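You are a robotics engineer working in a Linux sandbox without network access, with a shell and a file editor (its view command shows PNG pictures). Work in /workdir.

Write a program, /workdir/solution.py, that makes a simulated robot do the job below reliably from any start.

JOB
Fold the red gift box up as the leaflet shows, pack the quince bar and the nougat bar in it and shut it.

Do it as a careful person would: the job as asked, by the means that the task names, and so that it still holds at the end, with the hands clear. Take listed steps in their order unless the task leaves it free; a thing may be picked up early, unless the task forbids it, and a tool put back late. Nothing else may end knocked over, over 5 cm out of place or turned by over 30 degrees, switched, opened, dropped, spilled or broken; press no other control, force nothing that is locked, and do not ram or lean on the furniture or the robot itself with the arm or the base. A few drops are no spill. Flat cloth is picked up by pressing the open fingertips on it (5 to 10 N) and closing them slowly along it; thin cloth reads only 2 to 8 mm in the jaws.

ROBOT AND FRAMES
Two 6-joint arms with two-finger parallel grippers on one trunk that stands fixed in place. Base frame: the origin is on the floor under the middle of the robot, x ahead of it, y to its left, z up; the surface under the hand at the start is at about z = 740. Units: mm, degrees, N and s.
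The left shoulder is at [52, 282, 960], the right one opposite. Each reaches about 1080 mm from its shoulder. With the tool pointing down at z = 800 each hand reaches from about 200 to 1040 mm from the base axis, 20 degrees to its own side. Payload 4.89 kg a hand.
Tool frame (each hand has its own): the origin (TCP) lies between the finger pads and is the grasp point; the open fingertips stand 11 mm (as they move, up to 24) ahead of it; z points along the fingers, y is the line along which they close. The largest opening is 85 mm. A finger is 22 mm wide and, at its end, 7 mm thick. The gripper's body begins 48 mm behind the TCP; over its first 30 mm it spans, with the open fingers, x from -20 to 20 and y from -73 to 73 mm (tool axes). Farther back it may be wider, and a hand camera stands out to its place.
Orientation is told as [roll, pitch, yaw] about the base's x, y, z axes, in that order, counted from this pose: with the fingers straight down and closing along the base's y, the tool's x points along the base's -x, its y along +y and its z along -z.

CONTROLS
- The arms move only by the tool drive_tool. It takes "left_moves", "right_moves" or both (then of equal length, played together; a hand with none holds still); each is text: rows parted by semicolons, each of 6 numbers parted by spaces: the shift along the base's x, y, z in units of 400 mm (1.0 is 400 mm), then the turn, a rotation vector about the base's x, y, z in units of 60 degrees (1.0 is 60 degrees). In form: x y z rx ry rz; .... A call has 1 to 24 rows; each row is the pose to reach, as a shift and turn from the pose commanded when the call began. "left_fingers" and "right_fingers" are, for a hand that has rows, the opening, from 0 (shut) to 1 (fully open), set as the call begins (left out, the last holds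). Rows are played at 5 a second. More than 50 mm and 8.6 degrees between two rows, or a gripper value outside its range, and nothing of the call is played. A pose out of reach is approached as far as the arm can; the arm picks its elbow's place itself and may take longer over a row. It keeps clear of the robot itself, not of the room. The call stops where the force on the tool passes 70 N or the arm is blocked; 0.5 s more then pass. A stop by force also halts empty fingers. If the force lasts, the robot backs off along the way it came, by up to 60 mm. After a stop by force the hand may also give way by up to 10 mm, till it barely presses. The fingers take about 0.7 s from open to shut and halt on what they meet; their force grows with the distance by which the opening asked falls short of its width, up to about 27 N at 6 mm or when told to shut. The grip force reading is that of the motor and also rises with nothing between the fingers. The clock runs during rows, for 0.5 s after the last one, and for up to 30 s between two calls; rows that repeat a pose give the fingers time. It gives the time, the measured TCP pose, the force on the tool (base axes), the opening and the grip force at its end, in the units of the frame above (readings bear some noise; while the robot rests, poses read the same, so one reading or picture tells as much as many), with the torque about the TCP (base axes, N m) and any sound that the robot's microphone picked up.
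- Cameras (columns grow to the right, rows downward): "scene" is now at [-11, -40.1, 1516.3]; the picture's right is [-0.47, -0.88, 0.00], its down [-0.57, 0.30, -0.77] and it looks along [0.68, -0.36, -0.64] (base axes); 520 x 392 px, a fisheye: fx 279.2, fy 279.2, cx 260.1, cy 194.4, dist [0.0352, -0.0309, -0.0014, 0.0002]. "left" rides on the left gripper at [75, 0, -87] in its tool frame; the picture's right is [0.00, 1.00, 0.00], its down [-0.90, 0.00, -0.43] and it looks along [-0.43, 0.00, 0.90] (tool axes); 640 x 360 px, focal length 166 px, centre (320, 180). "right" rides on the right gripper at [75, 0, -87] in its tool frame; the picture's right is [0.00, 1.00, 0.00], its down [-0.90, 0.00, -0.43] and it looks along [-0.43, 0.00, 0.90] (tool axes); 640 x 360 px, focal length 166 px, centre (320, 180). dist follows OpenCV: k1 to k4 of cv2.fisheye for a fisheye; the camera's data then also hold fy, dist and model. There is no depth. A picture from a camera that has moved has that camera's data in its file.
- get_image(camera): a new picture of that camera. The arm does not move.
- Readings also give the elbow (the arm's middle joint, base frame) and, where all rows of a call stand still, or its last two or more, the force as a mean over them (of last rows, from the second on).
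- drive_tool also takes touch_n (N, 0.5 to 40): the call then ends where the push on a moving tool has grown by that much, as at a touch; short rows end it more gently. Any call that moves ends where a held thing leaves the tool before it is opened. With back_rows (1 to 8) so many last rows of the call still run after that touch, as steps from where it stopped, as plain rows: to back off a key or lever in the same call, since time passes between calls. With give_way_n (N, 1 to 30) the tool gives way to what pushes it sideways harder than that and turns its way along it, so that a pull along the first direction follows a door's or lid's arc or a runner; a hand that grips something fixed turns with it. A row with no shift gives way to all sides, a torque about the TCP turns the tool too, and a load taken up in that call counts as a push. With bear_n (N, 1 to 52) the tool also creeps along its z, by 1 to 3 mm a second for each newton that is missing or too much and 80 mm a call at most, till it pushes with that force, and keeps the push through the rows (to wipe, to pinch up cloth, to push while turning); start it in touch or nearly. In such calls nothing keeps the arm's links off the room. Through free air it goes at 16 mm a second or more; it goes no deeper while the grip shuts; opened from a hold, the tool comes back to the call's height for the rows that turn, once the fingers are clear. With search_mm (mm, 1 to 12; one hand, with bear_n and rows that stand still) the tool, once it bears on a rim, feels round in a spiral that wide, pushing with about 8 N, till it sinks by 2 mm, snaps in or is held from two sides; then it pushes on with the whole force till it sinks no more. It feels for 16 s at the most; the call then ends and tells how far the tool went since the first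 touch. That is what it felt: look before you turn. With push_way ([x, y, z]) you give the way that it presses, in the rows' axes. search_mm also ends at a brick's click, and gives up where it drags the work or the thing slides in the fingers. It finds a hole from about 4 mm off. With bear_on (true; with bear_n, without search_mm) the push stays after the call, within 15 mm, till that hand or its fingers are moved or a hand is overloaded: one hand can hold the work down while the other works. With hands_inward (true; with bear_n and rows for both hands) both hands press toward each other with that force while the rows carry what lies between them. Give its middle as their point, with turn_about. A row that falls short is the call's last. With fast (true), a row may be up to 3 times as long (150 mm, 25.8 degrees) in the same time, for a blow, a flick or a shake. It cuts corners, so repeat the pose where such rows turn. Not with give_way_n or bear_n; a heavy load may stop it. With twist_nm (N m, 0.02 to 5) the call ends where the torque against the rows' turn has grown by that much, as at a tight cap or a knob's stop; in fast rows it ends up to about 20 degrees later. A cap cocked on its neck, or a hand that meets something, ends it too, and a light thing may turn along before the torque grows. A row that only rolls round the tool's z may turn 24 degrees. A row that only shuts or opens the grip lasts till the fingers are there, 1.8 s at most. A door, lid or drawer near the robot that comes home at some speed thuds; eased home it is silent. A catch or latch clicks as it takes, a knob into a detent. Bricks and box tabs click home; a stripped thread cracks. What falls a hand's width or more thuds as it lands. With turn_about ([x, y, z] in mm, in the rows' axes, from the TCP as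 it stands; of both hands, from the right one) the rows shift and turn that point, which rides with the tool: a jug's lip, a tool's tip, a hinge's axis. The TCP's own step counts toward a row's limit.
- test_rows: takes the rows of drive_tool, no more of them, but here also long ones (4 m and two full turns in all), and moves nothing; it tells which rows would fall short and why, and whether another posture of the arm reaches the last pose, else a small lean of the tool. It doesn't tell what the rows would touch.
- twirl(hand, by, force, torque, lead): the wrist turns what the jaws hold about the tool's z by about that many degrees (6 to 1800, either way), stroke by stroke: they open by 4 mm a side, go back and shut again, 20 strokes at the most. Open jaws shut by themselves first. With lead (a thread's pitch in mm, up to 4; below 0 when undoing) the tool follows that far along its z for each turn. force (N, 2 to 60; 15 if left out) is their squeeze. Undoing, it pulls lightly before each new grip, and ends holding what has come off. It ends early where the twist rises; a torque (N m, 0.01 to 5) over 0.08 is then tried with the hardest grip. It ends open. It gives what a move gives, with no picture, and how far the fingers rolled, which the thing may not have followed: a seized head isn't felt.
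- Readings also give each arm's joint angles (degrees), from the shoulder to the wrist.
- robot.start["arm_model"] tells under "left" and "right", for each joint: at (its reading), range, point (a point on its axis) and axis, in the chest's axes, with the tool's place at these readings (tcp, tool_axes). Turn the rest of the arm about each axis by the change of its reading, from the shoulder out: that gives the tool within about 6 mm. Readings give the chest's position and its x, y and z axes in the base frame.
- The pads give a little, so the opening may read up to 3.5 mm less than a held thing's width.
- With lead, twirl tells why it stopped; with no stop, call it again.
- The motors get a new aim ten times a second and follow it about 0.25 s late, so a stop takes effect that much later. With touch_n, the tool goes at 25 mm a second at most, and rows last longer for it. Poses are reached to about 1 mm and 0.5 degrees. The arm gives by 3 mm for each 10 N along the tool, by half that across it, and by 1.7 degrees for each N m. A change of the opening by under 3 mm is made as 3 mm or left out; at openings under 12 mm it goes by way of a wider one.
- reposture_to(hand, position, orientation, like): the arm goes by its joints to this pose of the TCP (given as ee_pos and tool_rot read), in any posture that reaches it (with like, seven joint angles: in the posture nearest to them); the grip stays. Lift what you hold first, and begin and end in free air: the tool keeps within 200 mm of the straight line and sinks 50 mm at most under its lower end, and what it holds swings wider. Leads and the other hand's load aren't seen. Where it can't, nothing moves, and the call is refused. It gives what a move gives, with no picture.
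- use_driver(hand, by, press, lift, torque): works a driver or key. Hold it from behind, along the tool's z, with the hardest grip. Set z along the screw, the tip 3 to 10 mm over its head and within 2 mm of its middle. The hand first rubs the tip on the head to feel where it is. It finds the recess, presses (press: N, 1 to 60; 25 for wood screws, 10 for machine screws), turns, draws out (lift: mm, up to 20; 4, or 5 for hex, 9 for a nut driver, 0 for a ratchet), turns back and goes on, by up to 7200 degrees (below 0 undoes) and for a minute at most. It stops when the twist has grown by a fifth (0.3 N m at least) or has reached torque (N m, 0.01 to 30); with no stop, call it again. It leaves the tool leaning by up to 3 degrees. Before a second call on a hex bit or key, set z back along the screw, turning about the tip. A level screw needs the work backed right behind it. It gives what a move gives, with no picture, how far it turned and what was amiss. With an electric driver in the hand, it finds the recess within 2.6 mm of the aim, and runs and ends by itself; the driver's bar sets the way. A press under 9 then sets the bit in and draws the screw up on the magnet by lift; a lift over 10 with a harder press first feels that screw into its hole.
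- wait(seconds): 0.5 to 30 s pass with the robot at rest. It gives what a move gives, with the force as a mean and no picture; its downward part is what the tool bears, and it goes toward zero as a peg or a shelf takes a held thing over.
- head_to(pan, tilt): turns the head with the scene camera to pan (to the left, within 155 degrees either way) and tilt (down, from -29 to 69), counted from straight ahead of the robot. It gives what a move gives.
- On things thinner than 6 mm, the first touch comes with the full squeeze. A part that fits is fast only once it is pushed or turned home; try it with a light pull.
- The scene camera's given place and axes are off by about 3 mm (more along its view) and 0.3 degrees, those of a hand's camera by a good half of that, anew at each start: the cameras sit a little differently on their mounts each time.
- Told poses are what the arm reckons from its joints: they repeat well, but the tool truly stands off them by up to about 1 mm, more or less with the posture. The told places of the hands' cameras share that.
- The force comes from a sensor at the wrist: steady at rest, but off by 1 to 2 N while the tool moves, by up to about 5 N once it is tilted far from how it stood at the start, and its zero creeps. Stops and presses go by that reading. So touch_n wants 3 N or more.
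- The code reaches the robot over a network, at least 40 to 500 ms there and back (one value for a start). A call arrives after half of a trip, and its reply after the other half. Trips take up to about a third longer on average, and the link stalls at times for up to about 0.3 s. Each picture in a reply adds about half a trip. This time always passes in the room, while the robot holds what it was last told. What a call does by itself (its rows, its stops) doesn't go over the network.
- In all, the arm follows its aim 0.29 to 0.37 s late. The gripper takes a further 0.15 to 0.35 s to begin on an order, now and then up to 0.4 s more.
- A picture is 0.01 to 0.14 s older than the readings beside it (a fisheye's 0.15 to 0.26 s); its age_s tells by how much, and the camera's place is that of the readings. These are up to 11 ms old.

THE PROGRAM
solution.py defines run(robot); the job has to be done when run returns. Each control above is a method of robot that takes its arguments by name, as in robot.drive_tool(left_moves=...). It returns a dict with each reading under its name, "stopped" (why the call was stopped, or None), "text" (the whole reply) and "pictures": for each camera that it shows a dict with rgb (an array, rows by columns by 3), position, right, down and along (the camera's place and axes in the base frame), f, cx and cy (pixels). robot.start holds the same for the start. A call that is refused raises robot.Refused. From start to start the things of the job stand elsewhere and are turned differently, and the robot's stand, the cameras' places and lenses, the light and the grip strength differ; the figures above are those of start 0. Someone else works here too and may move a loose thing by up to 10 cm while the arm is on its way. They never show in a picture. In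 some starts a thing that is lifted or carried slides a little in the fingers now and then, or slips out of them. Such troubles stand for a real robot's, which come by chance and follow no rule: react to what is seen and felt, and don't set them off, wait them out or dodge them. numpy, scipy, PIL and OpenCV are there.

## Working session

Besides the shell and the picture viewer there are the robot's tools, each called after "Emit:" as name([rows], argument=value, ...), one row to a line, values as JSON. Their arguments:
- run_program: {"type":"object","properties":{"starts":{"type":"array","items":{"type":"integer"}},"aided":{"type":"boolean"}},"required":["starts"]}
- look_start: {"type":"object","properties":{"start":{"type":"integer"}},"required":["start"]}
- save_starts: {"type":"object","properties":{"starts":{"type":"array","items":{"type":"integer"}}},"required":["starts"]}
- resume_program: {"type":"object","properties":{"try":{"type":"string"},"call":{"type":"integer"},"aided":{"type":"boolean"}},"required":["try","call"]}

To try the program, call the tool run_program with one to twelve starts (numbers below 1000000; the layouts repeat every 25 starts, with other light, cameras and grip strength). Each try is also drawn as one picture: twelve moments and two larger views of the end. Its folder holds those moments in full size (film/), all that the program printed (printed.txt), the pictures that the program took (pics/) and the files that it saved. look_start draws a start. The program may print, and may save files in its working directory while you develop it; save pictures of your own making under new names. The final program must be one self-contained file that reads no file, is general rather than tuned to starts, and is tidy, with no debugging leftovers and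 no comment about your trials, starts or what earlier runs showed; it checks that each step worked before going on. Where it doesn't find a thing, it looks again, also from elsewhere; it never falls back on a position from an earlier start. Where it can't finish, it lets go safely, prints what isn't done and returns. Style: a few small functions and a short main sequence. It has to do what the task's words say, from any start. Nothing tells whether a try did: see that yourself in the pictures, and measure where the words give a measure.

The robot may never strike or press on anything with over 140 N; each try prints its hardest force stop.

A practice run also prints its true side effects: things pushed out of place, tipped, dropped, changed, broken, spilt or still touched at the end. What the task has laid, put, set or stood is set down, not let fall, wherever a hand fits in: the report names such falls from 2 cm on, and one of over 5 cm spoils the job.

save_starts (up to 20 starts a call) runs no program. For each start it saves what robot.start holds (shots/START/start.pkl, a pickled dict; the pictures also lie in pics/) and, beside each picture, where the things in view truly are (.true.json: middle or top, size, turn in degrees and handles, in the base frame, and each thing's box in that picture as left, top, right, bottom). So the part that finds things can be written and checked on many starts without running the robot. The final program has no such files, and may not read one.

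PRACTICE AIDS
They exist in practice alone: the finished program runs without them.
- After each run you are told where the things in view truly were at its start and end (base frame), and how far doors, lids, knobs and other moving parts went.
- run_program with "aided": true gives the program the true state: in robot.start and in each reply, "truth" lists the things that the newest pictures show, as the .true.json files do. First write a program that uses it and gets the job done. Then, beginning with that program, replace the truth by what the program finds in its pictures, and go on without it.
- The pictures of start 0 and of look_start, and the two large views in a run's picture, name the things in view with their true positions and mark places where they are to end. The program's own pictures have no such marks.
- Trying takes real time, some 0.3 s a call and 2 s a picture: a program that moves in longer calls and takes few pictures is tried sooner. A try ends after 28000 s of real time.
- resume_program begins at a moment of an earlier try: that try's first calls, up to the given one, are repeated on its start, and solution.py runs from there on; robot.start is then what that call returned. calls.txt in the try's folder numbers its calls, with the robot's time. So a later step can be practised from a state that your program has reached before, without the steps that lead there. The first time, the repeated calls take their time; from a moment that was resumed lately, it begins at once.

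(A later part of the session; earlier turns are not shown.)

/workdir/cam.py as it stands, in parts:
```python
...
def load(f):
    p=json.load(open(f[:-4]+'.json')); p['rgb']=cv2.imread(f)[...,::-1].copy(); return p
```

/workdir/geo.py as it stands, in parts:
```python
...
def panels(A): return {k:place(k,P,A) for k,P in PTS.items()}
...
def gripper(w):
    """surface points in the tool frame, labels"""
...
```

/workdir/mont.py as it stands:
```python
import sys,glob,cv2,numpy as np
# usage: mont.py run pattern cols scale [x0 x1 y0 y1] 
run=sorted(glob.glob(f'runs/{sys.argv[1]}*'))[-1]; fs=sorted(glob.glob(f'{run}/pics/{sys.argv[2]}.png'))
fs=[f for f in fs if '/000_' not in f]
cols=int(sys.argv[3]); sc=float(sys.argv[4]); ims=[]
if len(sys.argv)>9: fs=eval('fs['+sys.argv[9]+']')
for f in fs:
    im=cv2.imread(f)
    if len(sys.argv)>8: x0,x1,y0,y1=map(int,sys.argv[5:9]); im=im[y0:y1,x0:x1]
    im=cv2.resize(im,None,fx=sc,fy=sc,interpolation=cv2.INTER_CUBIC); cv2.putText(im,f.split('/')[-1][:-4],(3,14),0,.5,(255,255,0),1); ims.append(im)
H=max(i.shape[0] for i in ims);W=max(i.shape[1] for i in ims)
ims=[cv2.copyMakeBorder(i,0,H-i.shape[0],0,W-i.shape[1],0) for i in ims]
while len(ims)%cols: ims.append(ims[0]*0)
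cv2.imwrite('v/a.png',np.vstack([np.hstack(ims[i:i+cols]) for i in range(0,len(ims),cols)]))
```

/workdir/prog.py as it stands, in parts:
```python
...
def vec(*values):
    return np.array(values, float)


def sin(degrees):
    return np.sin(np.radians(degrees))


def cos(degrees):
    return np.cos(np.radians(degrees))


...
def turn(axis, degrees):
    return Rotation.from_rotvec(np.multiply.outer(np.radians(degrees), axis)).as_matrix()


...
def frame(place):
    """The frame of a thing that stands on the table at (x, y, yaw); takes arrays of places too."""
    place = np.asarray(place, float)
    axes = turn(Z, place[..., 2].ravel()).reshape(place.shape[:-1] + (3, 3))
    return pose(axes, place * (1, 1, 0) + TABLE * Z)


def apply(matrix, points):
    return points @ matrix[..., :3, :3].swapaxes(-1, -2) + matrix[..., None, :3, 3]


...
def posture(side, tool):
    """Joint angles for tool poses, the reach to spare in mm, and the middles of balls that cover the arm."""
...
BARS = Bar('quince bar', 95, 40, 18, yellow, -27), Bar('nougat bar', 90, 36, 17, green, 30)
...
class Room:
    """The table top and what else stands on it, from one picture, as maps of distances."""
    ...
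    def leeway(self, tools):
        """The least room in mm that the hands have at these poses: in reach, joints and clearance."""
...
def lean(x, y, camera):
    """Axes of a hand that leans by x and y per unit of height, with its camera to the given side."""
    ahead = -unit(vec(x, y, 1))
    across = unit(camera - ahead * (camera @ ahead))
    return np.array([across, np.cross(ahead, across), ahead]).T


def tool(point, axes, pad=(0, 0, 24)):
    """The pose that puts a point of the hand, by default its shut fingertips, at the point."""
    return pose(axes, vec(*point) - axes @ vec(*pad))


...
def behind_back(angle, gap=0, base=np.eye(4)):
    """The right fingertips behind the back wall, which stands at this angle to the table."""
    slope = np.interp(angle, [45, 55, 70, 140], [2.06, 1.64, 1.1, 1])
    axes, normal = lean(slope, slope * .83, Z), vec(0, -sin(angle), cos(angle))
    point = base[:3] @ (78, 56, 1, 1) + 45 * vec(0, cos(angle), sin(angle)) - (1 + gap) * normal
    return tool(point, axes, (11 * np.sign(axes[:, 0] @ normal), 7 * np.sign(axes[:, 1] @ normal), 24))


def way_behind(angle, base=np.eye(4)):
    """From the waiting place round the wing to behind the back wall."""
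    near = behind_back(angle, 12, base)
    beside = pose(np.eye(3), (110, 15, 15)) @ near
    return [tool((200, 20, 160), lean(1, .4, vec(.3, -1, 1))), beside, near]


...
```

View /workdir/v/a.png

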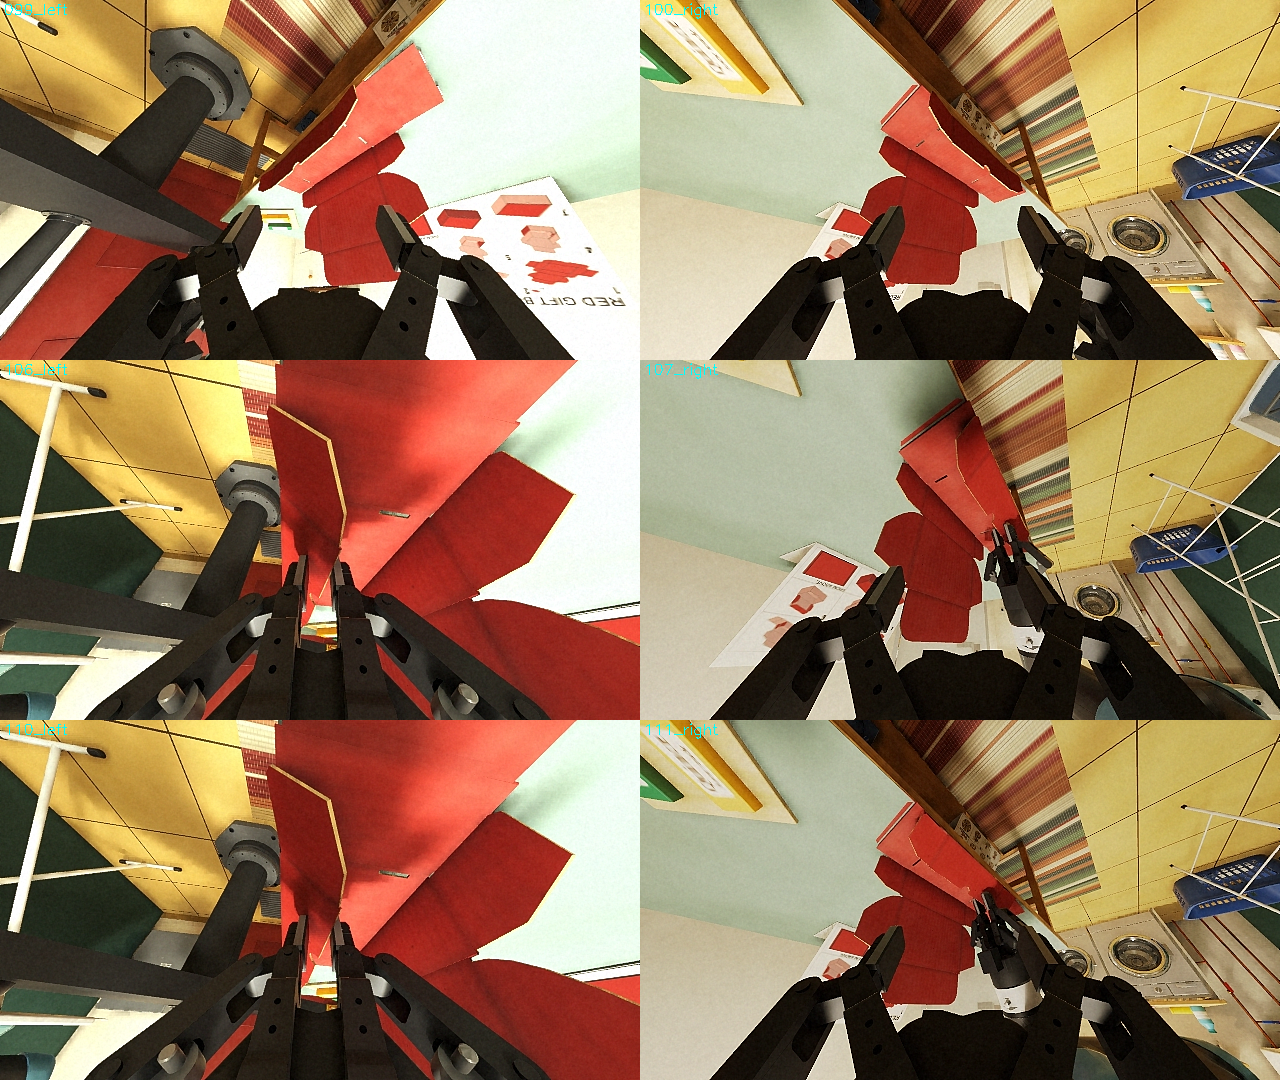

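```bash
cd /workdir && cat chk.py && cat tp1.py && sed -n 1,80p geo.py
```

```text
# offline clearance of moves against the panels
import geo,sys,numpy as np
exec(''.join(open('src/'+f).read() for f in('a_base.py','b_arms.py','c_vision.py','d_room.py','e_moves.py')))
np.set_printoptions(precision=1,suppress=True,linewidth=200)
B=frame((640,120,-110)); Bi=np.linalg.inv(B)
def trace(moves,A,which,start=None,w=None,limit=9,skip=()):
    cur={s:B@watch(s) for s in HANDS}; cur.update({s:B@p for s,p in (start or {}).items()}); W={1:85,-1:85}; W.update(w or {})
    for i,m in enumerate(moves):
        W.update(m.grip); rows=rows_through(cur,{s:[B@p for p in path] for s,path in m.paths.items()},20)
        cur={s:rows[s][-1] for s in HANDS}
        if i not in which: continue
        a=A[which.index(i)] if isinstance(A,list) else A
        for s in m.paths:
            out=[]
            for k,T in enumerate(rows[s]):
                T=Bi@T; r=geo.clear((T[:3,3]+740*Z,T[:3,:3]),W[s],a,skip,limit)
                if r: out.append('%d/%d %s'%(k+1,len(rows[s]),r))
            print('  move',i,HANDS[s],' | '.join(out[:3]+out[3:][-2:]))
if __name__=='__main__':
    print([round(float(geo.tip(w)),1) for w in(0,25,40,55,70,85)])
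    E=pose(np.eye(3),(0,-60,0))
    print('raise'); trace(raise_back(E),[{},{},{'bw':55},{'bw':55},{'bw':55}],[0,1,7,9,10])
    print('crease'); trace(crease_back(55,151),[{'bw':55}]*2+[{'bw':88}]*3,[0,2,4,5,6])
    print('front'); trace(crease_front(0,140),[{'bw':88}]*2+[{'bw':88,'fw':88}]*2,[0,2,5,6])
    A={'bw':88,'fw':88}
    for s,n in((1,'R'),(-1,'L')):
        print('take',s); trace([*take_wall(s),*leave_wall(s)],A,[0,3])
        m=[*fold_ear(s,1,152),*fold_ear(s,-1,145),*right_back(s),*lock_side(s)]
        A1={**A,'be'+n:88}; A2={**A1,'fe'+n:88}; A3={**A2,'ow'+n:90,'wt'+n:90,'iw'+n:90}
        print('ears',s); trace(m,[A,A1,A1,A2,A2,A2,A2,A3],[0,2,3,5,6,8,9,18],{-s:on_wall(-s)})
    A={'bw':88,'fw':88,**{k+n:90 for k in('be','fe','ow','wt','iw') for n in 'RL'}}
    print('tuck'); trace([*fold_tuck(-1),*fold_wing(-1)],[A,{**A,'tuck':60},{**A,'tuck':60},{**A,'tuck':60,'wL':93}],[0,5,6,10])
    print('wingR'); trace(fold_wing(1),[{**A,'tuck':60},{**A,'tuck':60,'wR':93}],[0,4])
    print('lid'); trace(shut_lid(),{**A,'tuck':60,'wL':93,'wR':93},[0,2],limit=15)
    for bar in BARS: print('bar'); trace(put_bar(1,bar),A,[0,1,3],w={1:bar.width})
import sys,time,pickle
exec(''.join(open('src/'+f).read() for f in('a_base.py','b_arms.py','c_vision.py','d_room.py','e_moves.py','f_plan.py')))
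np.set_printoptions(precision=0,suppress=True,linewidth=200)
from tr import things
def true_place(T):
    b=T['red gift box']; return vec(*b['centre'][:2],b['yaw'])
def room_of(i):
    P=pickle.load(open(f'shots/{i}/start.pkl','rb'))['pictures']; T=things(i); b=true_place(T); e,q=find_edge([P['scene']],b)
    pic=dict(P['scene']); R=Room(pic,b,e,[vec(*T[bar.name]['centre'][:2],T[bar.name]['yaw']) for bar in BARS])
    # drop the left gripper's shadow: keep only the largest tall patch
    m=R.maps['tall']<0; cells=R.CORNER+R.CELL*grid(*map(np.arange,R.SHAPE)).reshape(*R.SHAPE,2)
    inl=(cells-e[:2])@frame(e)[:2,1]; m&=inl>400
    l,n=ndimage.label(m); m=l==1+np.argmax([(l==k+1).sum() for k in range(n)]); R.maps['tall']=R.distances(m)
    return R,b
def why(room,moves,place,first=0):
    stops=[{s:watch(s) for s in HANDS}]; idx=[-1]
    for k,move in enumerate(moves):
        for i in range(max(map(len,move.paths.values()),default=0)):
            stops.append({**stops[-1],**{s:path[min(i,len(path)-1)] for s,path in move.paths.items()}}); idx.append(k)
    stops,idx=stops[first:],idx[first:]; out=[]; B={}; low,high=JOINT_RANGES.T
    for s in HANDS:
        q,sp,B[s]=posture(s,frame(place)@np.array([t[s] for t in stops])); tr=(q-low)%360
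        for n,a in(('reach',sp[:,None]),('joint',3*((high-low)/2-abs(wrap(q-(high+low)/2)))),('gap',room.gap(B[s])-BALL_RADII),('table',(np.maximum(B[s][...,2]-TABLE,-room.inland(B[s]))-BALL_RADII)[:,4:])):
            i,j=np.unravel_index(a.argmin(),a.shape); out.append((round(a.min()),HANDS[s][0]+n+str(j),idx[i]))
    a=np.linalg.norm(B[1][:,:,None]-B[-1][:,None],axis=-1)-BALL_RADII-BALL_RADII[:,None]; i,j,k=np.unravel_index(a.argmin(),a.shape); out.append((round(a.min()),'pair%d-%d'%(j,k),idx[i]))
    return sorted(out)[:3]
if __name__=='__main__':
  SM=[*raise_back(pose(np.eye(3),-INSET*Y)),*crease_back(60,151),*crease_front(0,140),*take_wall(LEFT)]
  for i in range(25):
    R,b=room_of(i); t0=time.time(); st=plan_station(R,b)
    out=[i,b,'st',st,why(R,SM,st)[0][0]]; p=b; t0=time.time()
    try:
        for k in range(5):
            stop,cage=plan_stroke(R,p,st); out+=['->',stop,''.join(cage[s][0][0]+'%+d'%(cage[s][1]*cage[s][2]) for s in HANDS),'%.0f'%cage_leeway(R,way(p,stop)).min(1).max()]; p=stop
            if apart(stop,st)<1: break
    except Trouble as e: out.append(e)
    print(*out,round(time.time()-t0,1))
# offline clearance checker, box frame (z=0 table)
import numpy as np, cv2
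from scipy.spatial import cKDTree
from lib1 import *
def fill(poly,h=2.5):
    poly=np.array(poly,float); lo,hi=poly.min(0),poly.max(0)
    g=np.stack(np.meshgrid(np.arange(lo[0],hi[0],h*2),np.arange(lo[1],hi[1],h*2)),-1).reshape(-1,2)
    g=g[[cv2.pointPolygonTest(poly.astype(np.float32),tuple(map(float,p)),False)>0 for p in g]]
    e=[a+(b-a)*np.linspace(0,1,int(np.linalg.norm(b-a)/h)+2)[:,None] for a,b in zip(poly,np.roll(poly,-1,0))]
    P=np.vstack([g.reshape(-1,2)]+e); return np.c_[P,np.full(len(P),.9)]
rect=lambda a,b,c,d:[(a,c),(b,c),(b,d),(a,d)]
EAR=[(88.3,58.5),(138,59.5),(140,61),(140,98.5),(116,112.3),(88.3,114)]
WING=[(82.5,119),(95,121.5),(106,129),(116,139),(125,150),(134.5,165),(134.5,202.5),(82.5,220.5)]
PAN={'base':(None,None,None,rect(-90.5,90.5,-56,56)),'fw':('base',(0,-56),-X,rect(-88.3,88.3,-116,-56)),'bw':('base',(0,56),X,rect(-88.3,88.3,56,116)),
 'lid':('bw',(0,116),X,rect(-82.5,82.5,116,225.5)),'tuck':('lid',(0,225.5),X,[(-78.5,225.5),(78.5,225.5),(78.5,257),(72,273),(57,279.5),(-57,279.5),(-72,273),(-78.5,257)])}
for s,n in((1,'R'),(-1,'L')):
    m=lambda p,sy=1:np.array(p)*[s,sy]
    PAN.update({'fe'+n:('fw',(s*88.3,0),-s*Y,m(EAR,-1)),'be'+n:('bw',(s*88.3,0),-s*Y,m(EAR)),'w'+n:('lid',(s*82.5,0),-s*Y,m(WING)),
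     'ow'+n:('base',(s*90.5,0),-s*Y,m(rect(90.5,150.7,-56,56))),'wt'+n:('ow'+n,(s*150.7,0),-s*Y,m(rect(150.7,155.5,-54,54))),'iw'+n:('wt'+n,(s*155.5,0),-s*Y,m([(155.5,-53.5),(215,-50.5),(215,50.5),(155.5,53.5)]))})
PTS={k:fill(v[3]) for k,v in PAN.items()}
def place(k,P,A):
    while PAN[k][0]:
        par,o,ax,_=PAN[k]; o=V(*o,.9); P=o+(P-o)@rv(ax,A.get(k,0)).T; k=par
    return P
def panels(A): return {k:place(k,P,A) for k,P in PTS.items()}
_G={}
def gripper(w):
    """surface points in the tool frame, labels"""
    if w in _G: return _G[w]
    t=tip(w); out=[]; lab=[]
    def slab(x0,x1,y0,y1,z,name,cap=False):
        P=fill(rect(x0,x1,y0,y1),2 if name[0]=='f' else 4)
        if not cap: P=P[(np.minimum(abs(P[:,0]-x0),abs(P[:,0]-x1))<.1)|(np.minimum(abs(P[:,1]-y0),abs(P[:,1]-y1))<.1)]
        P[:,2]=z; out.append(P); lab.extend([name]*len(P))
    for z in np.arange(t,-76,-2.):
        d=t-z; c=63+10*min(w/40,1)
        yo=np.interp(d,[0,3,6,38,46,t+65-30*w/85,t+70,t+80],[w/2+7,w/2+7,w/2+12,w/2+13,w/2+22,c,c,45+28*w/85])
        yi=w/2 if d<38 else np.interp(z,[-55,t-38],[0,w/2]); hx=np.interp(d,[39,44,60],[11,15,19])
        for g in(1,-1): slab(-hx,hx,*sorted((g*yi,g*yo)),z,('f' if d<40 else 'k')+'+-'[g<0],d==0)
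    slab(-19,19,-22,22,-48,'palm',True)
    for z in np.arange(-76,-250,-4.):
        a=np.linspace(0,6.28,40); r=37.5 if z<-96 else 30
        out.append(np.c_[r*np.cos(a),42*np.sin(a),0*a+z]); lab+=['body']*40
        if -120<z<-80: slab(30,97,-22,22,z,'cam',z>-86)
        if -127<z<-80: slab(-56,-20,-25,25,z,'block',z>-86)
    _G[w]=np.vstack(out),np.array(lab); return _G[w]
def clear(pose,w,A,skip=(),limit=12,extra={}):
    G,lab=gripper(w); W=pose[0]-V(0,0,740)+G@pose[1].T; T=cKDTree(W); res=[]
    for k,P in {**panels(A),**extra}.items():
        if k in skip: continue
        d,i=T.query(P,distance_upper_bound=limit); j=d.argmin()
        if d[j]<limit: res.append('%s:%s %.0f'%(k,lab[i[j]],d[j]))
    j=W[:,2].argmin()
    if W[j,2]<limit: res.append('table:%s %.0f'%(lab[j],W[j,2]))
    return ', '.join(res)
def pushed(pose,w,A,k,lo=-30,hi=179,gap=2.):
    """largest angle of flap k that still touches the gripper (searching down from hi), contact point"""
    G,lab=gripper(w); W=pose[0]-V(0,0,740)+G@pose[1].T; T=cKDTree(W)
    for a in np.arange(hi,lo,-1.):
        P=place(k,PTS[k],{**A,k:a}); d,i=T.query(P,distance_upper_bound=gap); j=d.argmin()
        if d[j]<gap: return a,str(lab[i[j]]),P[j].round().tolist()
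def pts(pose,w): return pose[0]-V(0,0,740)+gripper(w)[0]@pose[1].T
B0=Box(0,0,0)
```

```bash
cd /workdir && cat > q1.py <<'E'
from prog import *
import pickle
np.set_printoptions(precision=0,suppress=True,linewidth=200)
for s,place,bars in ((0,(678.7,177.3,-136.6),[(460,-170,-148),(501,-243,-155)]),(13,(656.9,150.4,-136.5),[(430,-203,-65),(508,-171,-72)]),(2,(644.8,141.6,-135.3),[(464,-151,179),(458,-235,172)]),(7,(724.6,148.4,-134.9),[(694,-275,41),(642,-209,34)])):
    st=pickle.load(open(f'runs/028_start{s}/state_survey.pkl','rb')); room=Room.__new__(Room); room.__dict__.update(st['room'])
    print('start',s)
    for name,p in zip(('beside','near','50','60','70','100','148'),way_behind(50)[1:]+[behind_back(a) for a in (50,60,70,100,148)]):
        t=frame(place)@p; j,sp,b=posture(1,t)
        d=[]
        for bar,bp in zip(BARS,bars):
            l=apply(np.linalg.inv(frame(bp)),b[5:10]); q=np.maximum(np.abs(l)-(bar.length/2,bar.width/2,8+bar.height),0); d.append(np.linalg.norm(q,axis=1))
        print(' ',name,j,'balls z',b[5:10,2]-740,'dist',np.min(d,0),'leeway %.0f'%room.leeway({1:t[None]})[0])
E
python3 q1.py
```

```text
start 0
  beside [  1.  52. 112. 182.  24. 109.] balls z [108. 134. 104. 104. 199.] dist [101. 125.  81. 162. 222.] leeway 29
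  near [  9.  62.  92. 187.  27. 126.] balls z [ 93. 119.  65.  65. 153.] dist [171. 155.  59. 118. 162.] leeway -7
  50 [  9.  61.  93. 188.  27. 127.] balls z [101. 127.  71.  71. 159.] dist [172. 158.  62. 114. 163.] leeway -1
  60 [ 11.  57.  95. 181.  32. 124.] balls z [123. 154. 104. 104. 191.] dist [185. 178.  89. 122. 184.] leeway 32
  70 [ 12.  53.  95. 174.  39. 121.] balls z [148. 186. 144. 144. 227.] dist [202. 207. 127. 141. 212.] leeway 64
  100 [ 14.  52.  96. 175.  41. 124.] balls z [154. 193. 148. 148. 232.] dist [201. 210. 128. 135. 212.] leeway 69
  148 [ 18.  52.  96. 177.  44. 128.] balls z [156. 197. 148. 148. 231.] dist [206. 212. 129. 126. 206.] leeway 69
start 13
  beside [ -2.  49. 118. 177.  23. 101.] balls z [108. 134. 116. 116. 212.] dist [101. 152. 110. 207. 260.] leeway 10
  near [  6.  60.  98. 187.  26. 121.] balls z [ 93. 119.  71.  71. 162.] dist [139. 141.  54. 164. 200.] leeway -1
  50 [  7.  59.  99. 188.  26. 123.] balls z [101. 127.  77.  77. 168.] dist [139. 141.  56. 160. 199.] leeway 5
  60 [  8.  55. 101. 182.  31. 120.] balls z [123. 154. 109. 109. 198.] dist [152. 160.  85. 162. 214.] leeway 37
  70 [ 10.  50. 102. 175.  38. 118.] balls z [148. 186. 147. 147. 234.] dist [171. 188. 123. 172. 235.] leeway 64
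  100 [ 12.  49. 103. 176.  40. 121.] balls z [154. 193. 152. 152. 238.] dist [169. 189. 127. 163. 232.] leeway 61
  148 [ 17.  50. 102. 179.  43. 125.] balls z [156. 197. 151. 151. 237.] dist [169. 190. 126. 142. 220.] leeway 69
start 2
  beside [ -4.  47. 119. 171.  23.  95.] balls z [108. 134. 126. 126. 221.] dist [113. 143. 115. 215. 274.] leeway 10
  near [  5.  58. 100. 184.  25. 117.] balls z [ 93. 119.  77.  77. 169.] dist [150. 164.  69. 139. 187.] leeway 5
  50 [  6.  58. 101. 185.  25. 118.] balls z [101. 127.  83.  83. 174.] dist [147. 163.  70. 135. 187.] leeway 11
  60 [  8.  53. 103. 180.  31. 117.] balls z [123. 154. 114. 114. 204.] dist [156. 178.  95. 142. 206.] leeway 42
  70 [ 10.  49. 103. 173.  38. 115.] balls z [148. 186. 151. 151. 238.] dist [170. 198. 131. 158. 230.] leeway 62
  100 [ 12.  48. 105. 175.  39. 118.] balls z [154. 193. 155. 155. 242.] dist [165. 194. 131. 151. 228.] leeway 54
  148 [ 16.  48. 104. 178.  42. 123.] balls z [156. 197. 154. 154. 241.] dist [163. 187. 128. 137. 219.] leeway 63
start 7
  beside [ -2.  52. 105. 163.  23.  97.] balls z [108. 134. 123. 123. 213.] dist [ 85. 108. 129. 197. 273.] leeway 10
  near [  5.  63.  85. 172.  25. 116.] balls z [ 93. 119.  79.  79. 162.] dist [ 86.  93.  54.  74. 165.] leeway 7
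  50 [  6.  62.  86. 173.  25. 117.] balls z [101. 127.  85.  85. 168.] dist [ 91. 102.  60.  77. 169.] leeway 13
  60 [  7.  59.  88. 168.  30. 115.] balls z [123. 154. 116. 116. 198.] dist [111. 130.  91. 100. 193.] leeway 22
  70 [  9.  55.  88. 162.  37. 114.] balls z [148. 186. 153. 153. 232.] dist [137. 163. 129. 131. 222.] leeway 36
  100 [ 11.  54.  90. 164.  39. 116.] balls z [154. 193. 158. 158. 236.] dist [145. 170. 136. 135. 227.] leeway 41
  148 [ 14.  54.  90. 167.  42. 120.] balls z [156. 197. 157. 157. 235.] dist [164. 177. 148. 134. 222.] leeway 69
```

```bash
cd /workdir && cat > q2.py <<'E'
from prog import *
import geo
from scipy.spatial import cKDTree
np.set_printoptions(precision=0,suppress=True,linewidth=200)
G,lab=geo.gripper(0); far=G[:,2]<-6; G2=G[far][::2]
B=frame((678.7,177.3,-136))
for ang in (46,50,56):
  P=geo.panels({'bw':ang}); T=cKDTree(np.vstack([P[k] for k in('bw','beR','lid','wR','tuck')])); res=[]
  for lx,ly,roll,x,r in product(np.arange(.4,2.3,.3),np.arange(.9,2.3,.2),(-45,-30,-15,0,15,30),(70,80),(45,52)):
    axes=lean(lx,ly,Z)@turn(Z,roll); n=vec(0,-sin(ang),cos(ang))
    if axes[:,2]@n<.05: continue
    pad=(11*np.sign(axes[:,0]@n),7*np.sign(axes[:,1]@n),24)
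    t=tool(vec(x,56,1)+r*vec(0,cos(ang),sin(ang))-n,axes,pad)
    W=apply(t,G2); over=(W-vec(0,56,1))@n>0
    c=T.query(W,distance_upper_bound=15)[0].min()
    tb=apply(t,G)[:,2].min()-7*n[2]
    j,sp,b=posture(1,B@t)
    if c>4 and tb>7: res.append((round(b[7,2]-740),round(lx,1),round(ly,1),roll,x,r,round(min(c,15),1),round(tb),round(j[4]),round(sp)))
  print(ang); [print(' ',r) for r in sorted(res)[::-1][:10]]
E
time python3 q2.py
```

```text
46
  (208, np.float64(0.4), np.float64(1.9), -15, 80, 52, np.float64(4.2), 11, 35, 107)
  (204, np.float64(0.4), np.float64(2.1), -15, 80, 52, np.float64(5.8), 10, 34, 96)
  (203, np.float64(0.4), np.float64(2.1), -30, 80, 52, np.float64(4.9), 9, 34, 93)
  (193, np.float64(0.7), np.float64(1.9), -15, 80, 52, np.float64(6.3), 14, 30, 136)
  (193, np.float64(0.7), np.float64(1.7), -15, 80, 52, np.float64(4.5), 14, 31, 150)
  (190, np.float64(0.7), np.float64(1.9), -30, 80, 52, np.float64(4.8), 9, 30, 146)
  (189, np.float64(0.7), np.float64(2.1), -15, 80, 52, np.float64(7.4), 10, 29, 137)
  (189, np.float64(0.7), np.float64(2.1), -30, 80, 52, np.float64(6.9), 9, 29, 134)
  (188, np.float64(0.7), np.float64(2.1), -15, 70, 52, np.float64(5.1), 10, 29, 128)
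  (188, np.float64(0.7), np.float64(2.1), -30, 70, 52, np.float64(4.4), 9, 29, 125)
50
  (218, np.float64(0.4), np.float64(1.5), -15, 80, 52, np.float64(4.6), 15, 37, 132)
  (214, np.float64(0.4), np.float64(1.7), -15, 80, 52, np.float64(5.2), 14, 36, 119)
  (213, np.float64(0.4), np.float64(1.7), -30, 80, 52, np.float64(4.7), 13, 36, 116)
  (210, np.float64(0.4), np.float64(1.9), -15, 80, 52, np.float64(7.0), 14, 34, 108)
  (209, np.float64(0.4), np.float64(1.9), -30, 80, 52, np.float64(7.3), 13, 34, 105)
  (208, np.float64(0.4), np.float64(1.9), -30, 70, 52, np.float64(5.8), 13, 34, 96)
  (206, np.float64(0.4), np.float64(2.1), -15, 80, 52, np.float64(8.4), 13, 34, 98)
  (205, np.float64(0.4), np.float64(2.1), -30, 80, 52, np.float64(9.6), 12, 34, 95)
  (205, np.float64(0.4), np.float64(2.1), -30, 70, 52, np.float64(6.9), 12, 33, 86)
  (200, np.float64(0.4), np.float64(2.1), -15, 80, 45, np.float64(4.0), 8, 33, 100)
56
  (225, np.float64(0.4), np.float64(1.3), -15, 80, 52, np.float64(5.0), 20, 39, 147)
  (225, np.float64(0.4), np.float64(1.3), -30, 80, 52, np.float64(5.4), 19, 39, 144)
  (221, np.float64(0.4), np.float64(1.5), -15, 80, 52, np.float64(7.4), 19, 37, 134)
  (220, np.float64(0.4), np.float64(1.5), -30, 80, 52, np.float64(8.7), 18, 37, 130)
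  (219, np.float64(0.4), np.float64(1.5), -30, 70, 52, np.float64(6.1), 18, 37, 121)
  (217, np.float64(0.4), np.float64(1.7), -15, 80, 52, np.float64(10.1), 18, 35, 121)
  (216, np.float64(0.4), np.float64(1.7), -30, 80, 52, np.float64(10.7), 17, 35, 118)
  (216, np.float64(0.4), np.float64(1.7), -45, 80, 52, np.float64(5.2), 17, 35, 115)
  (215, np.float64(0.4), np.float64(1.7), -30, 70, 52, np.float64(8.1), 17, 35, 109)
  (215, np.float64(0.4), np.float64(1.7), -45, 70, 52, np.float64(5.2), 17, 35, 106)
real	0m7.589s
user	0m7.611s
sys	0m0.071s
```

```bash
cd /workdir && python3 - <<'E'
import glob,os
fs=sorted(glob.glob('runs/028_start7/pics/*.png')); print([os.path.basename(f)[:-4] for f in fs][-42:])
E
python3 mont.py 028_start7 '*_right' 3 0.66 0 640 0 360 '-17:-5'
```

```text
['143_left', '144_right', '153_left', '154_right', '171_left', '172_right', '177_left', '178_right', '183_left', '184_right', '201_left', '202_right', '205_left', '206_right', '211_left', '212_right', '214_left', '215_right', '219_right', '221_right', '224_right', '226_right', '230_right', '237_right', '242_right', '244_left', '245_right', '249_right', '256_right', '261_right', '263_left', '264_right', '270_left', '271_right', '288_left', '289_right', '295_left', '296_right', '306_left', '307_right', '326_left', '327_right']
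```

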